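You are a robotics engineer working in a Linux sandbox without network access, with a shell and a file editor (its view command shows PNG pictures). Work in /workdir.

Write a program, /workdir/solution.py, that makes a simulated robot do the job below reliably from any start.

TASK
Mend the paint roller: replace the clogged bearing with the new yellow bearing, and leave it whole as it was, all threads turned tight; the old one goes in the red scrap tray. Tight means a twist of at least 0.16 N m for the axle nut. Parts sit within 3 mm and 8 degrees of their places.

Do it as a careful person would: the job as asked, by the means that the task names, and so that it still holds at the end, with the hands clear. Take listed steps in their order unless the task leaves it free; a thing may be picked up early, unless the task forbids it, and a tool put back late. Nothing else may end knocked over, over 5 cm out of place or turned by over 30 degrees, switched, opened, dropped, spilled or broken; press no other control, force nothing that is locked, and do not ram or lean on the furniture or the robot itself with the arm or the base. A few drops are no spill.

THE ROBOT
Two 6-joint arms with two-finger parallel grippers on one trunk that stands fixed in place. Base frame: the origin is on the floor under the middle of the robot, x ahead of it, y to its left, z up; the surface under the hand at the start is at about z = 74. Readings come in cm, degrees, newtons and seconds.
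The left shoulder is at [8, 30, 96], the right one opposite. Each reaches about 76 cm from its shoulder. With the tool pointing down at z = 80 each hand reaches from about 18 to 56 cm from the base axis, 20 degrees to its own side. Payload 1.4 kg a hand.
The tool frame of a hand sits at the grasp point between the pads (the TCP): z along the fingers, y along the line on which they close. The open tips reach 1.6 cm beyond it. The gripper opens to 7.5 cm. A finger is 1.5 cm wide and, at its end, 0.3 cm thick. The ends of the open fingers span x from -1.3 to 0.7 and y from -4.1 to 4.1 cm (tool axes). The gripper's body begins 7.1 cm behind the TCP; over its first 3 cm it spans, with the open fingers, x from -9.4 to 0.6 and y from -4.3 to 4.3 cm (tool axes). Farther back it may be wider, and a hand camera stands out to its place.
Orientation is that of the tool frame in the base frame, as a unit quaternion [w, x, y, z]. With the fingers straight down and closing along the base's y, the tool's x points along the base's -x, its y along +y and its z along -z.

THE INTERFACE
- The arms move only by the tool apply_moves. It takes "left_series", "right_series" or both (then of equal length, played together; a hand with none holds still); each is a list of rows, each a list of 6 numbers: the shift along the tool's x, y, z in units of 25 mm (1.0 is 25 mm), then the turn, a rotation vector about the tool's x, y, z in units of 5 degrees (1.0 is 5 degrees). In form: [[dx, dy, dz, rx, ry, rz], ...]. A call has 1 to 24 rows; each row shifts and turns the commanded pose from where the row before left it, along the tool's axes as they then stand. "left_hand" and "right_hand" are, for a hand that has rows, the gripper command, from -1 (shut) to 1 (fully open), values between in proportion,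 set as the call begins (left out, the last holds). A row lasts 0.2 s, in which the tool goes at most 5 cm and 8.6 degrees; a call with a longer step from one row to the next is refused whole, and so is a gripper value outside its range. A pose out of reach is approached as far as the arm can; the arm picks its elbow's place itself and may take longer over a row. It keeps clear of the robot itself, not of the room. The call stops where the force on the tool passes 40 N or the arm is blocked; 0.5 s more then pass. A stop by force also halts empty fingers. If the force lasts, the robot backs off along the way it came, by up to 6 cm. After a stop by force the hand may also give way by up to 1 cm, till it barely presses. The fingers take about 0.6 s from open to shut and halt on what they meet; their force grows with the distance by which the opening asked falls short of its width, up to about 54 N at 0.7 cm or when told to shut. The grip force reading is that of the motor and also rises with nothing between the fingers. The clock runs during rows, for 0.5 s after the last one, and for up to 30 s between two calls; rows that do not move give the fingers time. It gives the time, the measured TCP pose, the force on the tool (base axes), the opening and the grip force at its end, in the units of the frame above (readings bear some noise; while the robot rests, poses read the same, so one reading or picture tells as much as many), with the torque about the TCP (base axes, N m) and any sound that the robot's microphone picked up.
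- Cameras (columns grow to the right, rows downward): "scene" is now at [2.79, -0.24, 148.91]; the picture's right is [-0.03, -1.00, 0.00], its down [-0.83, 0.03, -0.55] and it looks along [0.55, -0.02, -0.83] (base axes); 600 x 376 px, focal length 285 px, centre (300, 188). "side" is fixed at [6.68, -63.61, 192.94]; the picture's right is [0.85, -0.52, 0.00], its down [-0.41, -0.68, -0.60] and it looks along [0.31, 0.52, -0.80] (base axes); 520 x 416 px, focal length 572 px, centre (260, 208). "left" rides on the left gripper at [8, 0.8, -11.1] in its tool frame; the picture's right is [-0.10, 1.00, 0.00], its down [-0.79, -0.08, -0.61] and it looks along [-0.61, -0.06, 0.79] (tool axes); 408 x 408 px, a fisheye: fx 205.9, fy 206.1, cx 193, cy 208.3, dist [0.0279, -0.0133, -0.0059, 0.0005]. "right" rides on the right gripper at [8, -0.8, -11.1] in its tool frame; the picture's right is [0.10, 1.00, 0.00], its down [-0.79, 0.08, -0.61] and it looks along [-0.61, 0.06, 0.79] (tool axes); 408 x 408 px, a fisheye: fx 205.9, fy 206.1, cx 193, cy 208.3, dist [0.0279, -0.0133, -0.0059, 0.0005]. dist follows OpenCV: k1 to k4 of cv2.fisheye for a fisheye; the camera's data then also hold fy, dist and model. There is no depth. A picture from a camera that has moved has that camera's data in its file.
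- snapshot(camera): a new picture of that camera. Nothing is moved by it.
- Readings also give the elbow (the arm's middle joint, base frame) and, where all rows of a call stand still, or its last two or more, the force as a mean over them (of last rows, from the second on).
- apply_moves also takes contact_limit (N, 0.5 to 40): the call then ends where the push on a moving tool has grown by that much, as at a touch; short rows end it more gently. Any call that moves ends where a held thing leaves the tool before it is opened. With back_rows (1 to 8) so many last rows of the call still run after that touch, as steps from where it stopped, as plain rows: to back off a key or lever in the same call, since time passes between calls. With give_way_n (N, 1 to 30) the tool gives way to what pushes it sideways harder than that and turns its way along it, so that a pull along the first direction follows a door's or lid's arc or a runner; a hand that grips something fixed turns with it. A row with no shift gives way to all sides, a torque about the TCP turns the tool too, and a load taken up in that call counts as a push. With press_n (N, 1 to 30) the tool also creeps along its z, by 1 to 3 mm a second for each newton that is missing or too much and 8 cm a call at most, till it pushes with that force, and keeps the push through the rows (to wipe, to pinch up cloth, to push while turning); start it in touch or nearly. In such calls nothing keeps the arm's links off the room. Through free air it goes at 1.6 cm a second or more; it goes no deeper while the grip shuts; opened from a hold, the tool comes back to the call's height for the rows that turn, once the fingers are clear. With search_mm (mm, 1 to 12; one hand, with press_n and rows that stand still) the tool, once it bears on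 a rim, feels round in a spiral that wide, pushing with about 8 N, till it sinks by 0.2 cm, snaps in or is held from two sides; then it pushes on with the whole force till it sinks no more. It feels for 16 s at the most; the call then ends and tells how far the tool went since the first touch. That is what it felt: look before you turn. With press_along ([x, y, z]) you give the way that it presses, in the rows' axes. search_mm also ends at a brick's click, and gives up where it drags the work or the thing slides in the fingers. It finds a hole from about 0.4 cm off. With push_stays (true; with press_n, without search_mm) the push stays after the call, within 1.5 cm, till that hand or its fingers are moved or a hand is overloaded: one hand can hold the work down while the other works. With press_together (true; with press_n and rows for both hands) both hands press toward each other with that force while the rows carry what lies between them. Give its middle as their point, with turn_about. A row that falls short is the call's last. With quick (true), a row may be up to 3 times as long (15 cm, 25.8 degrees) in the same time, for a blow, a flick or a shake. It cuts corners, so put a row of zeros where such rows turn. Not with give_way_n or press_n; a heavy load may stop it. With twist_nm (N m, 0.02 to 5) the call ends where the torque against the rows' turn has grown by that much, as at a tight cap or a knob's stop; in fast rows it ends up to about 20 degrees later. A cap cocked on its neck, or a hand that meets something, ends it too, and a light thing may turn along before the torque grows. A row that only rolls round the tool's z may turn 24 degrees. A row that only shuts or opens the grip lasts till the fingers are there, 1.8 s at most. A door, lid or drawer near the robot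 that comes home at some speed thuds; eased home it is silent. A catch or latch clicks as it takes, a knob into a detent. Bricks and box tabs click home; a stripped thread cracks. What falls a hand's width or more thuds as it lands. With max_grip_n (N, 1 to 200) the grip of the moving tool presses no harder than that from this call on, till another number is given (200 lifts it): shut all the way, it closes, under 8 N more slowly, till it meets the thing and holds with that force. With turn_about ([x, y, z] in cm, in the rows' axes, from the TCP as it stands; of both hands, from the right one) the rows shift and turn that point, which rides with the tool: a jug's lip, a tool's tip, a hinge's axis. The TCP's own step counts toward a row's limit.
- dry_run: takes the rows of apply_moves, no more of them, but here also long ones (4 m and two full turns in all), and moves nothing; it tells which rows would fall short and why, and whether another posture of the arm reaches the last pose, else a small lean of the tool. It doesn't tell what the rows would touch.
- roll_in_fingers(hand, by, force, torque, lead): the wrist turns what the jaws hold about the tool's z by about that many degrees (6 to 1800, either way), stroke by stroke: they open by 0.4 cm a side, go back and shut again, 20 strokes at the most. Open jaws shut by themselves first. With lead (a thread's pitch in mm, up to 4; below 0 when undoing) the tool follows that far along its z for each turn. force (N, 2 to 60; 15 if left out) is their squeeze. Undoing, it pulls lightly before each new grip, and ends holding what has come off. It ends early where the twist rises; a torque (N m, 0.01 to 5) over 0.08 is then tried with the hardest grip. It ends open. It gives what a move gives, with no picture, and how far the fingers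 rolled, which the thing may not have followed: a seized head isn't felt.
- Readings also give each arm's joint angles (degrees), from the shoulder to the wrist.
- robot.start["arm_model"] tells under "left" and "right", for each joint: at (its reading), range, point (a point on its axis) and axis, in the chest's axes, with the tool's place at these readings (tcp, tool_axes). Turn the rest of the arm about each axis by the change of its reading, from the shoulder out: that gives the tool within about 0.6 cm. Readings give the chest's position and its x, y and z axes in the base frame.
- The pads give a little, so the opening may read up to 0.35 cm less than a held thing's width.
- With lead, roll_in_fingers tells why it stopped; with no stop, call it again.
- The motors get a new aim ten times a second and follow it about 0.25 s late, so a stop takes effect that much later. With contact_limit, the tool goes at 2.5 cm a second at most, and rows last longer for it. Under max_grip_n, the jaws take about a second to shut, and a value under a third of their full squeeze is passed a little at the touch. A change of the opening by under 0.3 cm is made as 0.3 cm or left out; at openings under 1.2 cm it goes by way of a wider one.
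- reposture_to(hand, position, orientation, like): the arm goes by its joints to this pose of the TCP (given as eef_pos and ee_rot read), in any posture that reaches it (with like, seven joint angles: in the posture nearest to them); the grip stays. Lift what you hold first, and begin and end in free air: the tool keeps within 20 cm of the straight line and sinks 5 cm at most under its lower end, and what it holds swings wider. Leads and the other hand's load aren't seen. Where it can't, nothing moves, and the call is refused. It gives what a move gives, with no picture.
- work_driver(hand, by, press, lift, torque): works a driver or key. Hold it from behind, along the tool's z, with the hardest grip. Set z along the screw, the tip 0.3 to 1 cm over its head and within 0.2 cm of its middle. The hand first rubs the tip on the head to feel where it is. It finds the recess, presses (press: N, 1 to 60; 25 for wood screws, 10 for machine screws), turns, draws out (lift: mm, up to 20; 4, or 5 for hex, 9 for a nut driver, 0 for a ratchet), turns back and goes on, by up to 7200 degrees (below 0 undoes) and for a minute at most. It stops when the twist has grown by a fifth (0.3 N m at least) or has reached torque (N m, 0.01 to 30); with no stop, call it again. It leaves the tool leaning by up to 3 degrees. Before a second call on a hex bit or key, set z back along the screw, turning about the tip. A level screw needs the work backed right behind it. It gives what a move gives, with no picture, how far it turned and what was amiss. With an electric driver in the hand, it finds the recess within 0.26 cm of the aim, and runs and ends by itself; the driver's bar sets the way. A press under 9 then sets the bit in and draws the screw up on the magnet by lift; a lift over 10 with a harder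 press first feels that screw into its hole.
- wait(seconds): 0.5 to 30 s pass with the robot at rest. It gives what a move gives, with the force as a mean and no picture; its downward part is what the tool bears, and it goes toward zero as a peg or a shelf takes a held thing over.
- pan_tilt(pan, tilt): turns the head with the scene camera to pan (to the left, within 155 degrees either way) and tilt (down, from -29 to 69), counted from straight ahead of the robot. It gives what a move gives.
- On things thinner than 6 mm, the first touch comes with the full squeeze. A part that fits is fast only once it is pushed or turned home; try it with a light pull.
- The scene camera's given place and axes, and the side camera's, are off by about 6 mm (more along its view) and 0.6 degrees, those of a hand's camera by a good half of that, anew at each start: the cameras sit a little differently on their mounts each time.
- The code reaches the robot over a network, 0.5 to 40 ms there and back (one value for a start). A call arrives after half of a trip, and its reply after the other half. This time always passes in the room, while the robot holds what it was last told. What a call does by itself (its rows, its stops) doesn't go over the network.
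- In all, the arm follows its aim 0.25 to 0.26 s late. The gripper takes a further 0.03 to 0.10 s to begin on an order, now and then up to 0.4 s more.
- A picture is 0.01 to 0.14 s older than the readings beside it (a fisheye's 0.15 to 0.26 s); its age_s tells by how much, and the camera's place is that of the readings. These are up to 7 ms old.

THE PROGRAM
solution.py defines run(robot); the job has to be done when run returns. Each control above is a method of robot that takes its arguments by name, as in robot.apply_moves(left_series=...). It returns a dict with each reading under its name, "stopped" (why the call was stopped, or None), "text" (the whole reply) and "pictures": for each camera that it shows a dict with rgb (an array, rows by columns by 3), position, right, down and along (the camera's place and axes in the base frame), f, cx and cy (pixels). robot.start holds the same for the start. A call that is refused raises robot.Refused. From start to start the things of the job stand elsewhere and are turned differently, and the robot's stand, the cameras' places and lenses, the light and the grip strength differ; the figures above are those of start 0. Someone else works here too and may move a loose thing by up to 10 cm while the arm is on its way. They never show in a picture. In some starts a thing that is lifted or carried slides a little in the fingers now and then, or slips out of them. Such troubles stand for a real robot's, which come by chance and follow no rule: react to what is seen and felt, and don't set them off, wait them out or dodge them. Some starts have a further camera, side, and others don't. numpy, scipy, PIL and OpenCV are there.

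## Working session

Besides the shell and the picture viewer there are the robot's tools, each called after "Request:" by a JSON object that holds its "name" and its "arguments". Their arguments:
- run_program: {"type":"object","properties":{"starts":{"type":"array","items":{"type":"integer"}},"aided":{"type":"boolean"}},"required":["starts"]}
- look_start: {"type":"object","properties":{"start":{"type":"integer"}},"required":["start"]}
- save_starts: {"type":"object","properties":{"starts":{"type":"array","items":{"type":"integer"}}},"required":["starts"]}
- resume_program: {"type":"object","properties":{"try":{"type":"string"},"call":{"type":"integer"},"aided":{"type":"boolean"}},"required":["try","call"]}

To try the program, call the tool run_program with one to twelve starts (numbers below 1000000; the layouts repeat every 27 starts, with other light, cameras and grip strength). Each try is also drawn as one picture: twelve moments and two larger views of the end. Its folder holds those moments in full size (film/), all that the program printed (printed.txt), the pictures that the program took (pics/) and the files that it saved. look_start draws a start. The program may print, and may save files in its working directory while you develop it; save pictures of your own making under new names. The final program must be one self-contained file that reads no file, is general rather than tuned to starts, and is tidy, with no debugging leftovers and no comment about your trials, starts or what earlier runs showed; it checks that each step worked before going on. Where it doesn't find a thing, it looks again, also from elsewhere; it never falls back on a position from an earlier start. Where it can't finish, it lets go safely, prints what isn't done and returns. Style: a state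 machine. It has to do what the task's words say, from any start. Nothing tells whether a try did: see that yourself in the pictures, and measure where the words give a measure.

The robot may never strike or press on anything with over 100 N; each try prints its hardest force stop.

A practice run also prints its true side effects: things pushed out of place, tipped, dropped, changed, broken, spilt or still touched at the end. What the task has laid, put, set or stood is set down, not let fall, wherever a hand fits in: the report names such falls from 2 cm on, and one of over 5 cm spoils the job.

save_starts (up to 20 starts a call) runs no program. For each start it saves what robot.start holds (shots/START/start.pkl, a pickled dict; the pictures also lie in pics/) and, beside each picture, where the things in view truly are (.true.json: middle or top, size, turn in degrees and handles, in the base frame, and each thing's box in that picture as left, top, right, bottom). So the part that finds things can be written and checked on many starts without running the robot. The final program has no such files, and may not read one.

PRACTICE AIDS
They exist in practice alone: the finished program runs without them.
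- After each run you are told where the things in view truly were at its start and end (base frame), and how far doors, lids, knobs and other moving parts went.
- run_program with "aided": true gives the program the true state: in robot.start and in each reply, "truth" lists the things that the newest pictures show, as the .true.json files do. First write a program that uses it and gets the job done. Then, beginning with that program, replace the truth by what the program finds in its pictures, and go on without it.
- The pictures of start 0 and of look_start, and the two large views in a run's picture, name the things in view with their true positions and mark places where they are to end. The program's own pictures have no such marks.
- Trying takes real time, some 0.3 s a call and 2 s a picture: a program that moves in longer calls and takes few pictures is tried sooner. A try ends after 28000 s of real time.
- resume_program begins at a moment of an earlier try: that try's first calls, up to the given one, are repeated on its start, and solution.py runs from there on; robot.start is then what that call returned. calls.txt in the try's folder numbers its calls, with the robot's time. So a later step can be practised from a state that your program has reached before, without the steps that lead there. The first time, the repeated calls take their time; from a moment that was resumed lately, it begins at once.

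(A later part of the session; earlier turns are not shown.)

```bash
cd /workdir && wc -l src/*.py dev/*.py dev/*.sh && cat src/a_geom.py src/b_board.py
```

```text
   288 src/a_geom.py
   140 src/b_board.py
   181 src/c_parts.py
   275 src/d_arm.py
   321 src/e_hand.py
   314 src/f_job.py
    14 dev/aided.py
    57 dev/base.py
    15 dev/calls.py
    43 dev/cam.py
    14 dev/core_track.py
    26 dev/e1.py
    31 dev/e10.py
    18 dev/e11.py
    25 dev/e2.py
    21 dev/e3.py
    30 dev/e4.py
    15 dev/e5.py
    32 dev/e6.py
    30 dev/e7.py
    51 dev/e8.py
    21 dev/e9.py
    60 dev/fit0.py
    15 dev/freeze.py
    90 dev/harness.py
    15 dev/joints.py
    28 dev/kin.py
    18 dev/lag.py
    31 dev/lag2.py
    58 dev/lib.py
    18 dev/mont.py
    27 dev/replay.py
    16 dev/resume.py
    23 dev/shape.py
    10 dev/strip.py
    25 dev/tints.py
    32 dev/x1.py
    31 dev/x2.py
     2 dev/build.sh
     2 dev/summ.sh
  2463 total
import cv2
import numpy as np
from scipy.ndimage import map_coordinates
from scipy.spatial.transform import Rotation

UP = np.array([0.0, 0.0, 1.0])
FINGERS_DOWN = np.diag([-1.0, 1.0, -1.0])
REAL_JOINTS = [0, 1, 3, 4, 5, 6]


# ---------------------------------------------------------------- geometry

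def unit(v):
    v = np.asarray(v, float)
    return v / np.maximum(np.linalg.norm(v, axis=-1, keepdims=True), 1e-12)


def turn(vector):
    """The matrix of a rotation vector in degrees."""
    return cv2.Rodrigues(np.radians(np.asarray(vector, float)))[0]


def turn_of(matrix):
    """The rotation vector, in degrees, of a matrix."""
    return np.degrees(Rotation.from_matrix(matrix).as_rotvec())


def angle_between(a, b):
    return float(np.degrees(np.arccos(np.clip(unit(a) @ unit(b), -1, 1))))


class Pose:
    """A place p and axes R; `a @ b` chains two poses, `a(points)` maps points."""

    def __init__(self, p=(0, 0, 0), R=np.eye(3)):
        self.p, self.R = np.array(p, float), np.array(R, float)

    def __matmul__(self, other):
        return Pose(self(other.p), self.R @ other.R)

    def __call__(self, points):
        return np.asarray(points, float) @ self.R.T + self.p

    @property
    def inv(self):
        return Pose(-self.R.T @ self.p, self.R.T)

    def shifted(self, by):
        return Pose(self.p + by, self.R)

    def nudged(self, step):
        """Shifted by step[:3] and turned about its own place by step[3:], in the outer axes."""
        return Pose(self.p + step[:3], turn(step[3:]) @ self.R)

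    def step_to(self, other):
        return np.r_[other.p - self.p, turn_of(other.R @ self.R.T)]


def upright(x, y, z, heading=0.0):
    return Pose((x, y, z), turn([0, 0, heading]))


def tool_axes(heading, lean=0.0):
    """Fingers down, the camera behind them as seen along `heading`; `lean` points them ahead."""
    return turn([0, 0, heading]) @ turn([0, -lean, 0]) @ FINGERS_DOWN


def wrapped(angle):
    return (angle + 180) % 360 - 180


def heading_of(tool):
    return np.degrees(np.arctan2(-tool.R[0, 1], tool.R[1, 1]))


def derivative(function, size, step=1e-2):
    """The Jacobian at zero of a function of `size` numbers, along a new last axis."""
    base = function(np.zeros(size))
    return np.stack([(function(e * step) - base) / step for e in np.eye(size)], -1)


class Cylinder:
    """A solid about the z axis of a pose."""

    def __init__(self, pose, radius, low, high):
        self.pose, self.radius, self.low, self.high = pose, radius, low, high

    def distance(self, points):
        x, y, z = self.pose.inv(points).T
        return np.maximum(np.hypot(x, y) - self.radius, np.maximum(self.low - z, z - self.high))

    def hides(self, points, eye, depth=1.0):
        """Which lines of sight meet it, up to `depth` times the way to their points."""
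        eye = self.pose.inv(eye)
        way = self.pose.inv(points) - eye
        ends = np.sort((np.array([self.low + 0.01, self.high - 0.01]) - eye[2]) / (way[:, 2:] + 1e-9), axis=1)
        first, last = np.maximum(ends[:, 0], 0), np.minimum(ends[:, 1], depth)
        nearest = np.clip(-(way[:, :2] @ eye[:2]) / ((way[:, :2] ** 2).sum(1) + 1e-9), first, last)
        return (first < last) & (np.linalg.norm(eye[:2] + way[:, :2] * nearest[:, None], axis=1) < self.radius - 0.01)


class Box:
    """A solid between two corners, along the axes of a pose."""

    def __init__(self, pose, low, high):
        self.pose, self.corners = pose, np.array([low, high], float)

    def distance(self, points):
        points = self.pose.inv(points)
        return np.maximum(self.corners[0] - points, points - self.corners[1]).max(1)

    def hides(self, points, eye, depth=1.0):
        eye = self.pose.inv(eye)
        ends = np.sort((self.corners - eye)[:, None] / (self.pose.inv(points) - eye + 1e-9), axis=0)
        return np.maximum(ends[0].max(1), 0) < np.minimum(ends[1].min(1), depth)


class Kinematics:
    def __init__(self, start, side):
        model = start["arm_model"][side]
        chest = Pose(start["chest position"], np.array(start["chest axes"]).T)
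        self.home = np.array(model["at"])[REAL_JOINTS]
        self.limits = np.array(model["range"])[REAL_JOINTS]
        self.points = chest(np.array(model["point"])[REAL_JOINTS])
        self.axes = unit(np.array(model["axis"])[REAL_JOINTS] @ chest.R.T)
        self.tool = chest @ Pose(model["tcp"], Rotation.from_matrix(np.array(model["tool_axes"]).T).as_matrix())

    def chain(self, q):
        """The tool's pose, and each joint's place and axis."""
        link, points, axes = Pose(), [], []
        for point, axis, angle in zip(self.points, self.axes, q - self.home):
            points.append(link(point))
            axes.append(link.R @ axis)
            R = turn(axis * angle)
            link = link @ Pose(point - R @ point, R)
        return link @ self.tool, np.array(points), np.array(axes)

    def pose(self, q):
        return self.chain(q)[0]

    def solve(self, goal, seed):
        """The joint angles nearest to `seed` for a pose, and whether they get there."""
        q = np.array(seed, float)
        for _ in range(40):
            pose, points, axes = self.chain(q)
            error = pose.step_to(goal)
            if np.abs(error).max() < 2e-3:
                return q, True
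            J = np.vstack([np.radians(np.cross(axes, pose.p - points)).T, axes.T])
            step = np.linalg.solve(J.T @ J + 1e-4 * np.eye(6), J.T @ error)
            q += step * min(1.0, 20 / np.abs(step).max())
            q[2] = max(q[2], 5.0)
        return q, False

    def margin(self, q):
        """Degrees left to the nearest joint limit or to a stretched elbow."""
        return min((q - self.limits[:, 0]).min(), (self.limits[:, 1] - q).min(), (q[2] - 20) / 2)


# ---------------------------------------------------------------- pictures

class View:
    """A picture with its lens and its camera's pose."""

    def __init__(self, picture):
        self.rgb = np.asarray(picture["rgb"], np.float32)
        axes = np.array([picture["right"], picture["down"], picture["along"]]).T
        self.pose = Pose(picture["position"], Rotation.from_matrix(axes).as_matrix())
        self.focal = np.array([picture["f"], picture.get("fy", picture["f"])])
        self.centre = np.array([picture["cx"], picture["cy"]]) - 0.5
        self.fisheye = picture["dist"] if picture.get("model") == "fisheye" else None
        self.free = np.ones(self.rgb.shape[:2], bool)
        self.tints = None

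    def bend(self, angle):
        k, a = self.fisheye, angle * angle
        return 1 + a * (k[0] + a * (k[1] + a * (k[2] + a * k[3])))

    def project(self, points, pose=None):
        pose = pose or self.pose
        X = (np.asarray(points, float) - pose.p) @ pose.R
        if self.fisheye is None:
            return X[..., :2] / np.maximum(X[..., 2:], 1e-3) * self.focal + self.centre
        r = np.hypot(X[..., 0], X[..., 1]) + 1e-12
        angle = np.minimum(np.arctan2(r, X[..., 2]), 1.5)
        return X[..., :2] * (angle * self.bend(angle) / r)[..., None] * self.focal + self.centre

    def rays(self, pixels):
        m = (np.asarray(pixels, float) - self.centre) / self.focal
        if self.fisheye is None:
            return unit(np.concatenate([m, np.ones_like(m[..., :1])], -1)) @ self.pose.R.T
        bent = np.linalg.norm(m, axis=-1, keepdims=True) + 1e-12
        angle = bent
        for _ in range(6):
            angle = bent / self.bend(angle)
        return np.concatenate([m * np.sin(angle) / bent, np.cos(angle)], -1) @ self.pose.R.T

    def on_level(self, pixels, z):
        rays = self.rays(pixels)
        return self.pose.p + rays * (z - self.pose.p[2]) / np.minimum(rays[..., 2:], -1e-3)

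    def look_up(self, image, pixels, outside=0):
        i = np.round(pixels).astype(int)
        h, w = image.shape[:2]
        inside = (i[..., 0] >= 0) & (i[..., 0] < w) & (i[..., 1] >= 0) & (i[..., 1] < h)
        values = image[np.clip(i[..., 1], 0, h - 1), np.clip(i[..., 0], 0, w - 1)]
        values[~inside] = outside
        return values

    def sees(self, points, solids, pose=None):
        pose = pose or self.pose
        seen = self.look_up(self.free, self.project(points, pose), False)
        for solid in solids:
            seen &= ~solid.hides(points, pose.p, 0.965)
        return seen

    def normals(self, points, tangents, outward, pose=None):
        """The unit directions in the picture that cross edges outward."""
        pixels = self.project(points, pose)
        along = self.project(points + 0.01 * tangents, pose) - pixels
        normals = unit(np.c_[along[:, 1], -along[:, 0]])
        side = ((self.project(points + 0.01 * outward, pose) - pixels) * normals).sum(1)
        return normals * np.where(side < 0, -1, 1)[:, None]


def blur(image, sigma):
    return cv2.GaussianBlur(np.asarray(image, np.float32), (0, 0), sigma)


def sample(image, pixels):
    return map_coordinates(image, [pixels[..., 1], pixels[..., 0]], order=1, mode="nearest")


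def line_points(a, b, count):
    a, b = np.array(a, float), np.array(b, float)
    return a + (b - a) * ((np.arange(count) + 0.5) / count)[:, None]


def steepest_drop(image, pixels, normals, reach, least):
    """How far along each normal the image falls most steeply, and where there is such an edge.

    In an image with several channels, the fall is from the colour inside to the colour outside.
    """
    t = np.arange(-reach - 1, reach + 1.01, 0.25)
    line = pixels[:, None] + normals[:, None] * t[None, :, None]
    beside = np.c_[-normals[:, 1], normals[:, 0]][:, None]
    profile = np.stack([sum(sample(channel, line + beside * k) for k in (-1, 0, 1)) / 3
                        for channel in np.moveaxis(np.atleast_3d(image), 2, 0)], -1)
    way = unit(profile[:, 0] - profile[:, -1]) if image.ndim == 3 else np.ones((len(pixels), 1))
    drop = np.einsum("ptc,pc->pt", profile[:, :-6] - profile[:, 6:], way)
    k = np.clip(drop.argmax(1), 1, drop.shape[1] - 2)
    a, b, c = (drop[np.arange(len(k)), k + d] for d in (-1, 0, 1))
    peak = np.clip(0.5 * (a - c) / np.minimum(a - 2 * b + c, -1e-6), -1, 1)
    return t[3:-3][k] + 0.25 * peak, (b >= a) & (b >= c) & (b > least)


def fit_outline(view, outline, spread, inside, edges, least, weight, stages=((4, 1.5), (3, 0.8), (2, 0.4), (2, 0.3))):
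    """Fits a model's outline to a picture, from a guess with the covariance `spread`.

    outline(step) gives what is in sight after a step from the guess: a function from steps to its pixels, and the
    normals. A random search on the image `inside`, high within the outline, comes first; then the `edges` refine it.
    Returns the step, the information on it, and the share of the outline that lies on an edge.
    """
    size = len(spread)
    prior, step = np.linalg.inv(spread), np.zeros(size)
    pixels_at, normals = outline(step)
    if len(normals) < 20:
        return step, np.zeros((size, size)), 0.0
    if inside is not None:
        pixels, J, random = pixels_at(step)[::2], derivative(pixels_at, size)[::2], np.random.default_rng(0)
        for width, margin in ((1.3, 3), (0.4, 2), (0.15, 1.5)):
            trials = step + random.multivariate_normal(np.zeros(size), spread * width ** 2, 2000)
            moved, across = pixels + np.einsum("pij,tj->tpi", J, trials), margin * normals[::2]
            contrast = (view.look_up(inside, moved - across) - view.look_up(inside, moved + across)).mean(1)
            step = trials[(contrast - 0.004 * np.einsum("ti,ij,tj->t", trials, prior, trials)).argmax()]
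    for reach, scale in stages:
        pixels_at, normals = outline(step)
        if len(normals) < 20:
            return step, np.zeros((size, size)), 0.0
        offsets, found = steepest_drop(edges, pixels_at(step), normals, reach, least)
        A = np.einsum("pi,pij->pj", normals, derivative(lambda d: pixels_at(step + d), size))[found]
        more, b = np.zeros(size), offsets[found]
        for _ in range(8):
            w = weight / (1 + ((b - A @ more) / scale) ** 2)
            information = A.T @ (A * w[:, None])
            more = np.linalg.solve(information + prior, A.T @ (w * b) - prior @ step)
        step = step + more
    return step, information, (np.abs(b - A @ more) < 0.75).sum() / max(len(normals), 30)


# ---------------------------------------------------------------- the board and the fingers in a picture
# Work frame: the origin is on the board's top under the axle, x points along the handle, z up.

BOARD_HEIGHT = 74.9                # about, in the base frame
BOARD = (-8.0, 26.0, -57.0, 5.0)
PLATE = (-3.48, 19.05, -3.98, 3.98)
HANDLE, HANDLE_HEIGHT = (7.0, 19.0, -1.2, 1.2), 9.3
BOARD_EDGE_Z = (-0.37, 0.0)        # the height of the outline where a side faces the camera, and where not
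PLATE_EDGE_Z = (0.54, 0.8)

# A finger's outline in the tool frame, y counted outward from its pad.
FINGER_BACK = np.array([[-0.77, 0, 0.95], [-1.67, 0, -0.1], [-2.32, 0, -1.15], [-3.07, 0, -2.35]])
FINGER_FRONT = np.array([[0.86, 0.165, 0.75], [0.86, 0.45, -1.05], [0.86, 0.786, -2.15],
                         [0.86, 1.476, -3.75], [0.86, 2.016, -5.05]])


def slab_edges(bounds, heights, spacing, eye):
    """Points on the outline of a flat box, and their outward normals."""
    x0, x1, y0, y1 = bounds
    corners = np.array([(x0, y0), (x1, y0), (x1, y1), (x0, y1), (x0, y0)])
    points, normals = [], []
    for a, b in zip(corners[:-1], corners[1:]):
        outward = unit([b[1] - a[1], a[0] - b[0], 0])
        z = heights[0] if (eye[:2] - a) @ outward[:2] > 0 else heights[1]
        points.append(line_points((*a, z), (*b, z), int(np.linalg.norm(b - a) / spacing))[1:-1])
        normals.append(np.tile(outward, (len(points[-1]), 1)))
    return np.vstack(points), np.vstack(normals)


def woodiness(view):
    warmth = (view.rgb[..., 0] - view.rgb[..., 2]) / (view.rgb.sum(2) + 30)
    return blur(np.clip((warmth - 0.03) / 0.12, 0, 1), 1.2)


def inset(bounds, points):
    """How far points lie inside a rectangle."""
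    x0, x1, y0, y1 = bounds
    x, y = points[..., 0], points[..., 1]
    return np.minimum(np.minimum(x - x0, x1 - x), np.minimum(y - y0, y1 - y))


def level_grid(bounds, spacing, z=0.0):
    x0, x1, y0, y1 = bounds
    x, y = np.meshgrid(np.arange(x0, x1 + 1e-6, spacing), np.arange(y0, y1 + 1e-6, spacing), indexing="ij")
    return np.stack([x, y, np.full(x.shape, float(z))], -1)


def mean_over(image, region):
    """At each pixel, the image's mean over a region about it."""
    return cv2.filter2D(np.asarray(image, np.float32), -1, region / region.sum())


def find_board(view, robot_solids):
    """The work frame in the base frame, from a picture of the head's camera, or None."""
    grid = level_grid((-40, 130, -110, 110), 1.0, BOARD_HEIGHT)
    seen = view.sees(grid.reshape(-1, 3), robot_solids(Pose())).reshape(grid.shape[:2])
    wood = np.where(seen, view.look_up(woodiness(view), view.project(grid)), 0.5)
    bluish = blur(np.clip(5 * (view.rgb[..., 2] - view.rgb[..., 0]) / (view.rgb.sum(2) + 30) - 0.5, 0, 1), 1.0)
    blue = view.look_up(bluish, view.project(grid + HANDLE_HEIGHT * UP))
    best, board = -1.0, None
    for heading in range(0, 360, 3):
        near = upright(0, 0, 0, heading).inv(level_grid((-66, 66, -66, 66), 1.0))
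        edge, plate = inset(BOARD, near), inset(PLATE, near)
        score = (mean_over(wood, abs(edge - 2) < 2) - mean_over(wood, abs(edge + 2) < 2)
                 + 0.4 * (mean_over(wood, edge > 0) - mean_over(wood, plate > 0)) + mean_over(blue, inset(HANDLE, near) > 0))
        if score.max() > best:
            best, board = score.max(), upright(*grid.reshape(-1, 3)[score.argmax()], heading)

    camera = board.inv @ view.pose
    H = derivative(lambda d: camera.step_to(Pose().nudged(d).inv @ camera), 6)
    spread = np.eye(9) * 1e-4
    spread[:6, :6] = H @ np.diag(np.array([1.2, 1.2, 0.7, 0.5, 0.5, 2.0]) ** 2) @ H.T
    solids = frame_solids(Pose()) + [Cylinder(Pose(), 2.8, 3, 15)] + robot_solids(board)
    step, _, agreement = fit_camera(view, camera, np.zeros(3), spread, solids)
    fitted = view.pose @ camera.nudged(step[:6]).inv
    if agreement > 0.55:
        return upright(*fitted.p[:2], (fitted.p[2] + 2 * BOARD_HEIGHT) / 3, turn_of(fitted.R)[2])


def fit_camera(view, camera, plate, spread, solids):
    """Fits a camera's pose and the base plate's place (x, y, heading) to the edges of the board and the plate."""
    board_points, board_normals = slab_edges(BOARD, BOARD_EDGE_Z, 0.7, camera.p)
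    plate_points, plate_normals = slab_edges(PLATE, PLATE_EDGE_Z, 0.4, camera.p)
    outward = np.vstack([board_normals, -plate_normals])

    def points_at(step):
        x, y, heading = plate + step[6:]
        return np.vstack([board_points, upright(x, y, 0, heading)(plate_points)])

    def outline(step):
        points, pose = points_at(step), camera.nudged(step[:6])
        seen = view.sees(points, solids, pose)
        normals = view.normals(points, np.cross(outward, UP), outward, pose)[seen]
        return lambda s: view.project(points_at(s)[seen], camera.nudged(s[:6])), normals

    rough = np.trace(spread[3:6, 3:6]) > 0.8 or np.trace(spread[:3, :3]) > 0.2
    warmth = blur(view.rgb[..., 0] - view.rgb[..., 2], 0.7)
    return fit_outline(view, outline, spread, woodiness(view) if rough else None, warmth, 12, 3.0,
                       ((6, 2.5), (4, 1.5), (3, 0.8), (2, 0.4), (2, 0.3)))


def fit_mount(view, given, width):
    """The camera's true pose in the tool frame, from the outline of the open fingers, and the share that agrees."""
    points, tangents, outward = [], [], []
    for side in (-1, 1):
        for edge, out in ((FINGER_BACK, -side), (FINGER_FRONT, side)):
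            corners = (edge + [0, width / 2, 0]) * [1, side, 1]
            for a, b in zip(corners[:-1], corners[1:]):
                points.append(line_points(a, b, 6))
                tangents.append(np.tile(unit(b - a), (6, 1)))
                outward.append(np.tile([0.0, out, 0.0], (6, 1)))
    points, tangents, outward = np.vstack(points), np.vstack(tangents), np.vstack(outward)

    def outline(step):
        return lambda s: view.project(points, given.nudged(s)), view.normals(points, tangents, outward, given.nudged(step))

    darkness = -blur(np.minimum(view.rgb.mean(2), 110), 0.7)
    step, _, agreement = fit_outline(view, outline, np.eye(6), None, darkness, 12, 1 / 6,
                                     ((14, 4), (8, 2), (4, 1), (3, 0.5), (3, 0.5)))
    return given.nudged(step), agreement


def hand_mask(view, mount, width):
    """The pixels of a hand camera that lie in the lens's circle and are not covered by the gripper."""
    h, w = view.rgb.shape[:2]
    covered = np.zeros((h, w), np.uint8)
    for side in (-1, 1):
        finger = np.vstack([[[0.2, 0, 1.6], [0.8, 0.2, 1.6]], FINGER_FRONT, [[0.86, 2.5, -7.0], [0.86, 0, -7.0], [-6, 0, -6.0]],
                            FINGER_BACK[::-1]])
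        outline = view.project((finger + [0, width / 2, 0]) * [1, side, 1], mount)
        cv2.fillConvexPoly(covered, cv2.convexHull(np.round(outline).astype(np.int32)), 1)
    rail = view.project(line_points((0.8, -7, -6.6), (0.8, 7, -6.6), 15), mount)
    body = np.vstack([rail, [[rail[-1, 0] - 40, h], [rail[0, 0] + 40, h]]])
    cv2.fillPoly(covered, [np.round(body).astype(np.int32)], 1)
    rows, columns = np.mgrid[:h, :w]
    in_circle = np.hypot(columns - view.centre[0], rows - view.centre[1]) < 1.04 * view.focal[0]
    in_circle &= (np.minimum(rows, h - 1 - rows) > 3) & (np.minimum(columns, w - 1 - columns) > 3)
    return in_circle & (cv2.dilate(covered, np.ones((5, 5), np.uint8)) == 0)
```

```bash
cd /workdir && cat src/c_parts.py src/d_arm.py
```

```text
# ---------------------------------------------------------------- the roller's parts

AXLE_TOP = 15.25
TRAY, TRAY_HEIGHT, TRAY_FLOOR = (-5.0, 5.0, -5.0, 5.0), 2.2, 0.4
SEARCHED = (-20.0, 26.0, -69.0, 17.0)      # the board and the table round it
PAD = np.array([0.05, 0.0, 1.15])      # where the pads pinch a part, in the tool frame


def soft(x):
    return np.clip(0.5 + x, 0, 1)


def tints(view):
    """Each pixel's greenness, blueness and brightness: logarithms, counted from those of the board's wood."""
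    if view.tints is None:
        r, g, b = np.moveaxis(np.log(blur(view.rgb, 0.7) + 10), 2, 0)
        tint = np.stack([g - r, b - (r + g) / 2, (r + g + b) / 3], -1)
        x, y = np.meshgrid(np.arange(-7, 25), np.arange(-44, -5))
        spots = np.c_[x.ravel(), y.ravel(), np.zeros(x.size)]
        wood = view.look_up(tint, view.project(spots[view.sees(spots, [])]))
        view.tints = tint - (np.median(wood, axis=0) if len(wood) > 20 else (-0.24, -0.5, 4.75))
    return np.moveaxis(view.tints, 2, 0)


def golden(green, blue, light):
    return np.maximum(soft((-0.22 - blue) / 0.25), soft((light - 0.35) / 0.2) * soft((0.15 - blue) / 0.1)) * soft((green + 0.25) / 0.15)


def orange(green, blue, light):
    return soft((-0.22 - green) / 0.2)


def red(green, blue, light):
    return soft((-0.4 - green) / 0.2)


def black(green, blue, light):
    return soft((blue - 0.2) / 0.2) * soft((-0.3 - light) / 0.5)


def cream(green, blue, light):
    return soft((blue - 0.13) / 0.12) * soft((light + 0.35) / 0.4) * soft((0.46 - blue) / 0.14)


def grey(green, blue, light):
    return soft((blue - 0.13) / 0.12) * soft((light + 0.55) / 0.4)


class Part:
    """A stack of cylinders (radius, from, to) about a bore; its pose is that of the middle of its underside.

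    seat: its height on the axle; pinch: the pads' height on it, give or take leeway; lean: the hand's lean there.
    """

    def __init__(self, name, pieces, bore, colour, seat, pinch, width, lean, leeway):
        self.name, self.pieces, self.bore, self.colour = name, pieces, bore, colour
        self.seat, self.pinch, self.width, self.lean, self.leeway = seat, pinch, width, lean, leeway
        self.radius, self.height = max(p[0] for p in pieces), max(p[2] for p in pieces)
        self.pose = None

    def solids(self, pose=None):
        return [Cylinder(pose or self.pose, *piece) for piece in self.pieces]

    def grip(self, lean=None):
        """Its pose in the tool frame when it is taken as planned."""
        axes = tool_axes(0, self.lean if lean is None else lean)
        return Pose(self.pinch * UP - axes @ PAD, axes).inv

    def edges(self, eye):
        """Its silhouette and the rim of its bore in its own frame: points, tangents and outward directions."""
        edges = []
        for radius, low, high in self.pieces:
            ring = circle(int(20 + 14 * radius))
            for z, up in ((low, -UP), (high, UP)):
                edges.append(np.hstack([radius * ring + z * UP, np.cross(UP, ring), ring + up]))
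            if np.hypot(*eye[:2]) > radius:
                for side in (-1, 1):
                    angle = np.arctan2(eye[1], eye[0]) + side * np.arccos(radius / np.hypot(*eye[:2]))
                    out = np.array([np.cos(angle), np.sin(angle), 0])
                    line = line_points(radius * out + low * UP, radius * out + high * UP, int((high - low) / 0.3) + 1)
                    edges.append(np.hstack([line, np.tile(np.r_[UP, out], (len(line), 1))]))
        edges = np.vstack(edges)
        for solid in self.solids(Pose()):
            edges = edges[~solid.hides(edges[:, :3], eye, 9.0)]
        if not -0.5 < eye[2] < self.height + 0.5:
            ring = circle(int(10 + 14 * self.bore))
            rim = self.bore * ring + (self.height if eye[2] > 0 else 0) * UP
            edges = np.vstack([edges, np.hstack([rim, np.cross(UP, ring), -ring])])
        return edges[:, :3], edges[:, 3:6], edges[:, 6:]

    def fit(self, view, guess, spread, solids=()):
        """Its pose in a picture, near a guess with that spread (x, y, z, tilts; own axes), and how well it agrees."""
        def pose_at(step):
            return guess @ Pose(step[:3], turn([step[3], step[4], 0]))

        def outline(step):
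            pose = pose_at(step)
            points, tangents, outward = self.edges(pose.inv(view.pose.p))
            seen = view.sees(pose(points), solids)
            normals = view.normals(points, tangents, outward, pose.inv @ view.pose)[seen]
            return lambda s: view.project(pose_at(s)(points[seen])) + s[5] * normals, normals

        likeness = self.colour(*tints(view))
        colours = blur(view.rgb, 0.6)
        step, _, agreement = fit_outline(view, outline, np.diag(np.r_[spread, 0.25] ** 2), likeness, colours, 7, 3.0,
                                         ((3, 1.2), (2, 0.6), (2, 0.4), (2, 0.4)))
        pixels_at, normals = outline(step)
        colour = view.look_up(likeness, pixels_at(step) - 2.5 * normals).mean() if len(normals) else 0.0
        return pose_at(step), agreement, colour

    def likely_places(self, view, solids):
        """Where a picture shows the part's colour in a patch of its size."""
        likeness, grid = self.colour(*tints(view)), level_grid(SEARCHED, 0.5)
        maps = [level_map(view, likeness, grid + z * UP, solids) for z in np.linspace(0.5, self.height - 1, 4)]
        around = disc(self.radius + 2.5, 0.5) & ~disc(self.radius + 1.0, 0.5)
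        level = np.mean(maps, axis=0)
        return peaks(mean_over(level, disc(self.radius, 0.5)) - mean_over(level, around), grid, 4, 0.25)


def disc(radius, spacing):
    return np.linalg.norm(level_grid((-7, 7, -7, 7), spacing), axis=-1) <= radius


def peaks(score, grid, count, least):
    """The places of a map's highest peaks."""
    top = (score >= cv2.dilate(score, np.ones((9, 9), np.uint8))) & (score > least)
    return grid[top][np.argsort(-score[top])[:count]]


def level_map(view, image, grid, solids):
    """An image's values at the points of a grid; zero where they are hidden."""
    seen = view.sees(grid.reshape(-1, 3), solids).reshape(grid.shape[:2])
    return view.look_up(image, view.project(grid)) * seen


def find_tray(view, solids):
    """The scrap tray's pose in a picture, or None."""
    redness, grid = red(*tints(view)), level_grid(SEARCHED, 0.5, TRAY_HEIGHT / 2)
    score = mean_over(level_map(view, redness, grid, solids), disc(TRAY[1], 0.5))
    for place in peaks(score, grid, 2, 0.5):
        def pose_at(step):
            return upright(*place[:2] + step[:2], 0, step[2])

        def outline(step):
            pose = pose_at(step)
            points, outward = slab_edges(TRAY, (0, TRAY_HEIGHT), 0.5, pose.inv(view.pose.p))
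            seen = view.sees(pose(points), solids)
            normals = view.normals(points, np.cross(outward, UP), outward, pose.inv @ view.pose)[seen]
            return lambda s: view.project(pose_at(s)(points[seen])), normals

        step, _, agreement = fit_outline(view, outline, np.diag([1.0, 1.0, 400.0]), redness, blur(view.rgb, 0.6), 7, 3.0)
        if agreement > 0.5:
            return pose_at(step)


def circle(count):
    angles = np.arange(count) * 2 * np.pi / count
    return np.c_[np.cos(angles), np.sin(angles), np.zeros(count)]


def roller_parts():
    bearing = ((2.3, 0, 0.5), (1.25, 0.5, 1.7))
    return (Part("clogged bearing", bearing, 0.45, grey, 3.0, 1.2, 2.5, -12, 0.15),
            Part("new bearing", bearing, 0.45, golden, 3.0, 1.2, 2.5, -12, 0.12),
            Part("core", ((1.8, 0.03, 9.97),), 1.4, orange, 3.5, 6.7, 3.5, 30, 0.3),
            Part("sleeve", ((2.8, 0.3, 9.6), (2.5, 0, 9.9)), 1.92, cream, 3.5, 6.7, 5.5, 30, 0.3),
            Part("end bearing", ((1.25, 0, 0.6), (2.31, 0.6, 1.1)), 0.44, black, 12.9, 1.13, 4.6, 10, 0.07),
            Part("nut", ((0.75, 0, 0.5), (1.31, 0.5, 1.5)), 0.4, golden, 14.0, 0.92, 2.65, 10, 0.1))


def frame_solids(plate):
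    """The roller's frame: axle, wire, handle and base plate."""
    along = plate @ Pose(HANDLE_HEIGHT * UP, turn([0, 90, 0]))
    return [Cylinder(plate, 0.38, 0, AXLE_TOP), Cylinder(plate @ Pose((5.5, 0, 0)), 0.6, 0, 9.8), Cylinder(along, 1.8, 7, 20)]


def tray_walls(tray):
    return [Box(tray @ upright(0, 0, 0, heading), (TRAY[1] - 0.3, TRAY[2], 0), (TRAY[1], TRAY[3], TRAY_HEIGHT))
            for heading in (0, 90, 180, 270)]


# ---------------------------------------------------------------- an arm

SHELF = (-7.2, -42.5, 85.0), (16.2, 42.5, 89.5)        # what the arms stand on, in the base frame


class Trouble(Exception):
    """A step did not work; the state machine decides how to go on."""


class Stopped(Trouble):
    """The robot ended a move early."""


def fewest_steps(J, error, scatter=0.1):
    """The joint steps that best undo an error, given that each joint that moves adds its scatter."""
    best, least = np.zeros(6), np.inf
    for choice in range(1, 64):
        used = (choice >> np.arange(6)) & 1
        A = J * used
        step = np.linalg.solve(A.T @ A + np.eye(6), A.T @ error)
        cost = ((error - A @ step) ** 2).sum() + (A ** 2).sum(0) @ (scatter + 0.2 * abs(step)) ** 2
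        if cost < least:
            best, least = step, cost
    return best


class Link:
    """The robot, with its newest readings."""

    def __init__(self, robot):
        self.robot, self.reply = robot, robot.start

    def call(self, name, **arguments):
        try:
            reply = getattr(self.robot, name)(**arguments)
        except self.robot.Refused as refusal:
            raise Trouble(f"{name} was refused: {refusal}")
        if "left_eef_pos" in reply:
            self.reply = reply
        return reply

    def view(self, camera):
        return View(self.call("snapshot", camera=camera)["pictures"][camera])


class Arm:
    """Moves a hand to true poses in the work frame.

    A Kalman filter, fed by the hand camera's views of the board, learns how the readings differ from the truth.
    Its state: joint offsets, the joints' momentary play, the board's pose, the camera's mount, a momentary shift,
    and the place of the roller's base plate, which can creep on the board.
    """
    OFFSETS, PLAY, BOARD, MOUNT, SHIFT, PLATE = (slice(*s) for s in ((0, 6), (6, 12), (12, 18), (18, 24), (24, 27), (27, 30)))
    SPREAD = np.array([1.0, 1.2, 1.5, 2.5, 3.0, 2.0] + [0.2, 0.12, 0.15, 0.25, 0.25, 0.3]
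                      + [0.9, 0.9, 0.5, 0.2, 0.2, 0.7] + [0.04] * 3 + [0.25] * 3 + [0.05] * 3 + [0.03, 0.03, 0.1])
    PASSING = np.r_[6:12, 24:27]
    FRICTION = np.array([0.25, 0.85, 0.7, 0.6, 0.5, 0.5])      # about the degrees by which a joint trails its command

    def __init__(self, link, side):
        self.link, self.side = link, side
        self.kinematics = Kinematics(link.robot.start, side)
        self.home = self.command = self.aim = self.read_joints()
        self.sent = self.kinematics.pose(self.command)
        self.trail = np.array([-self.FRICTION, self.FRICTION])
        self.given_mounts = [self.read_pose().inv @ View(link.robot.start["pictures"][side]).pose]
        self.mount = self.given_mounts[0]
        self.board = Pose()
        self.forget()

    # -- readings

    def reading(self, name):
        return self.link.reply[f"{self.side}_{name}"]

    def read_pose(self):
        w, x, y, z = self.reading("ee_rot")
        return Pose(self.reading("eef_pos"), Rotation.from_quat([x, y, z, w]).as_matrix())

    def read_joints(self):
        """The joint angles, sharpened by the tool's place, which is read more finely."""
        q = np.array(self.reading("joint angles"))[REAL_JOINTS]
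        pose, points, axes = self.kinematics.chain(q)
        J = np.vstack([np.radians(np.cross(axes, pose.p - points)).T * 8, axes.T])
        error = pose.step_to(self.read_pose()) * [8, 8, 8, 1, 1, 1]
        return q + np.linalg.solve(J.T @ J + np.eye(6), J.T @ error)

    @property
    def width(self):
        return self.reading("width")

    def body(self, board):
        """Solids, in the axes of `board`, round this arm's links and round the shelf that it stands on."""
        tool, joints, _ = self.kinematics.chain(self.read_joints())
        ends = board.inv(np.vstack([joints[0] - 3 * UP, joints[1:4], tool((-3, 0, -12)), tool((-1, 0, 1.6))]))
        solids = [Box(board.inv, *SHELF)]
        for a, b, radius in zip(ends, ends[1:], (5, 4, 4, 5, 7)):
            axes = turn(unit(np.cross(UP, b - a)) * angle_between(UP, b - a))
            solids.append(Cylinder(Pose(a, axes), radius, -2, np.linalg.norm(b - a) + 2))
        return solids

    # -- from readings to the truth and back

    def camera_at(self, q, state):
        flange = self.kinematics.pose(q + state[self.OFFSETS] + state[self.PLAY])
        tool = (self.board.nudged(state[self.BOARD]).inv @ flange).shifted(state[self.SHIFT])
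        return tool @ self.mount.nudged(state[self.MOUNT])

    def tool_at(self, q):
        return self.camera_at(q, self.state) @ self.true_mount.inv

    @property
    def true_mount(self):
        return self.mount.nudged(self.state[self.MOUNT])

    @property
    def pose(self):
        return self.tool_at(self.read_joints())

    @property
    def plate(self):
        x, y, heading = self.state[self.PLATE]
        return upright(x, y, 0, heading)

    def joints_for(self, pose, seed=None):
        """The joint readings at which the tool truly has that pose, and the margin there (negative: out of reach)."""
        error = self.state[self.OFFSETS] + self.state[self.PLAY]
        goal = self.board.nudged(self.state[self.BOARD]) @ pose.shifted(-self.state[self.SHIFT])
        q, reached = self.kinematics.solve(goal, (self.aim if seed is None else seed) + error)
        return q - error, self.kinematics.margin(q - error) if reached else -90.0

    # -- looking

    def forget(self):
        self.state, self.covariance = np.zeros(30), np.diag(self.SPREAD ** 2)
        self.seen_from = self.command

    def calibrate_mount(self):
        mount, share = fit_mount(self.link.view(self.side), self.given_mounts[0], self.width)
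        if share > 0.6:
            self.mount = mount
        return share > 0.6

    def take_view(self, solids):
        """Takes a picture, corrects the filter by it, and returns it with the camera's pose in the work frame."""
        self.link.call("wait", seconds=0.5)
        view = self.link.view(self.side)
        self.given_mounts.append(self.read_pose().inv @ view.pose)
        first = self.given_mounts[0]
        given = first.nudged(np.median([first.step_to(m) for m in self.given_mounts[:25]], axis=0))
        q = self.kinematics.solve(view.pose @ given.inv, self.read_joints())[0]
        self.age(q)
        guess, plate = self.camera_at(q, self.state), self.state[self.PLATE]

        def seen(state):
            return np.r_[guess.step_to(self.camera_at(q, state)), state[self.PLATE] - plate]

        H = derivative(lambda d: seen(self.state + d), 30)
        spread = H @ self.covariance @ H.T
        view.free = hand_mask(view, self.true_mount, self.width)
        step, information, view.agreement = fit_camera(view, guess, plate, spread, solids)
        if view.agreement > 0.5:
            gain = self.covariance @ H.T @ np.linalg.inv(spread)
            after = np.linalg.inv(np.linalg.inv(spread) + information)
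            self.covariance = self.covariance - gain @ (spread - after) @ gain.T
            for _ in range(2):
                self.state = self.state + gain @ (step - seen(self.state))
        view.pose = self.camera_at(q, self.state)
        view.tool = view.pose @ self.true_mount.inv
        return view

    def age(self, q):
        """Forgets the play the more, the farther the arm has gone since the last picture."""
        keep, noise = np.ones(30), np.zeros(30)
        keep[self.PASSING] = 0.9 * np.exp(-np.abs(q - self.seen_from).max() / 20)
        noise[self.PLATE] = 1.0
        self.seen_from = q
        self.state = self.state * keep
        self.covariance = self.covariance * np.outer(keep, keep) + np.diag((1 - keep ** 2 + noise ** 2) * self.SPREAD ** 2)

    # -- moving

    def play(self, commands, rest=0, **options):
        """Sends joint-space commands as rows, then `rest` rows that stand still.

        The robot takes rows to 0.1 mm and 0.01 degrees, so they are rounded here, where the rounding can be made up for.
        """
        commands = list(commands)
        commands += [commands[-1] if commands else self.command] * rest
        commands = self.in_rows(commands)
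        for first in range(0, len(commands), 24):
            rows, sent = [], self.sent
            for q in commands[first:first + 24]:
                step = sent.inv @ self.kinematics.pose(q)
                shift, rotation = step.p.round(2), turn_of(step.R).round(2)
                rows.append([*(shift / 2.5).tolist(), *(rotation / 5).tolist()])
                sent = sent @ Pose(shift, turn(rotation))
            reply = self.link.call("apply_moves", **{f"{self.side}_series": rows}, **options)
            self.command, self.sent = q, sent
            if reply["stopped"]:
                self.command = self.aim = self.read_joints()
                self.sent = self.kinematics.pose(self.command)
                raise Stopped(f"the {self.side} arm was stopped: {reply['stopped']}")

    def in_rows(self, commands):
        """The commands, with those split that ask more than a row can do."""
        rows, last = [], self.command
        for q in commands:
            step = self.kinematics.pose(last).step_to(self.kinematics.pose(q))
            count = int(max(np.linalg.norm(step[:3]) / 4.8, np.linalg.norm(step[3:]) / 8.45)) + 1
            rows += list(np.linspace(last, q, count + 1)[1:])
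            last = q
        return rows

    def trail_range(self, share):
        """That share of the range within which the joints trail their commands."""
        middle, half = self.trail.mean(0), (self.trail[1] - self.trail[0]) / 2
        return middle - share * half, middle + share * half

    def learn_trail(self, last_way):
        """Notes how far the joints that have just gone some way through free air trail their commands."""
        moved = np.array([last_way < -1.0, last_way > 1.0])
        self.trail += 0.25 * moved * (self.command - self.read_joints() - self.trail)
        self.trail[1] = np.maximum(self.trail[1], self.trail[0] + 0.5 * self.FRICTION)

    def follow(self, path, rest=1, **options):
        """Goes through joint readings, one a row, leading each joint by most of its friction."""
        lead, commands = self.command - self.aim, []
        for q in path:
            lead = np.clip(lead + 3 * (q - self.aim), *self.trail_range(0.85))
            commands.append(q + lead)
            self.aim = q
        self.play(commands, rest, **options)

    def move(self, *poses, speed=2.0, rest=1, **options):
        """Goes through true poses along straight lines, by `speed` cm a row at the most."""
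        here, path = self.tool_at(self.aim), [self.aim]
        for pose in poses:
            way = here.step_to(pose)
            count = int(max(np.linalg.norm(way[:3]) / speed, np.linalg.norm(way[3:]) / min(8.0, 3 * speed))) + 1
            for k in range(1, count + 1):
                q, margin = self.joints_for(here.nudged(way * k / count), path[-1])
                if margin < 0:
                    raise Trouble(f"a pose is out of the {self.side} arm's reach")
                path.append(q)
            here = pose
        self.follow(path[1:], rest, **options)

    def settle(self, pose, within=0.05, height=0.1, tip=Pose(), tries=12):
        """Brings the tool, or a `tip` that rides on it, to a pose by the readings; returns the error that is left.

        The joints stick and slip, so they are nudged by short pulses from the middle of their friction's range.
        """
        scale = 1 / np.array([within, within, height] + [0.7 + 4 * within] * 3)
        middle, half = self.trail.mean(0), (self.trail[1] - self.trail[0]) / 2
        boost = np.ones(6)
        for _ in range(tries):
            q = self.read_joints()
            here = self.tool_at(q) @ tip
            error = here.step_to(pose) * scale
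            if max(np.hypot(*error[:2]), abs(error[2]), np.linalg.norm(error[3:])) < 1:
                break
            step = fewest_steps(derivative(lambda d: here.step_to(self.tool_at(q + d) @ tip) * scale, 6), error)
            far = abs(step) > 0.5
            pulse = np.sign(step) * half * boost + np.where(far, 1.0, 2.3) * step
            rows = [far * pulse] * (2 * far.any()) + [pulse, far * step]
            self.play([q + middle + row for row in rows])
            stuck = (self.read_joints() - q) * np.sign(step) < 0.3 * abs(step)
            boost = np.where(stuck, np.minimum(boost + 0.25, 2.0), 1.0)
        self.aim = self.read_joints()
        return (self.pose @ tip).step_to(pose)

    def set_opening(self, width, **options):
        self.play([], 3, **{f"{self.side}_hand": float(np.clip(width / 3.75 - 1, -1, 1))}, **options)
```

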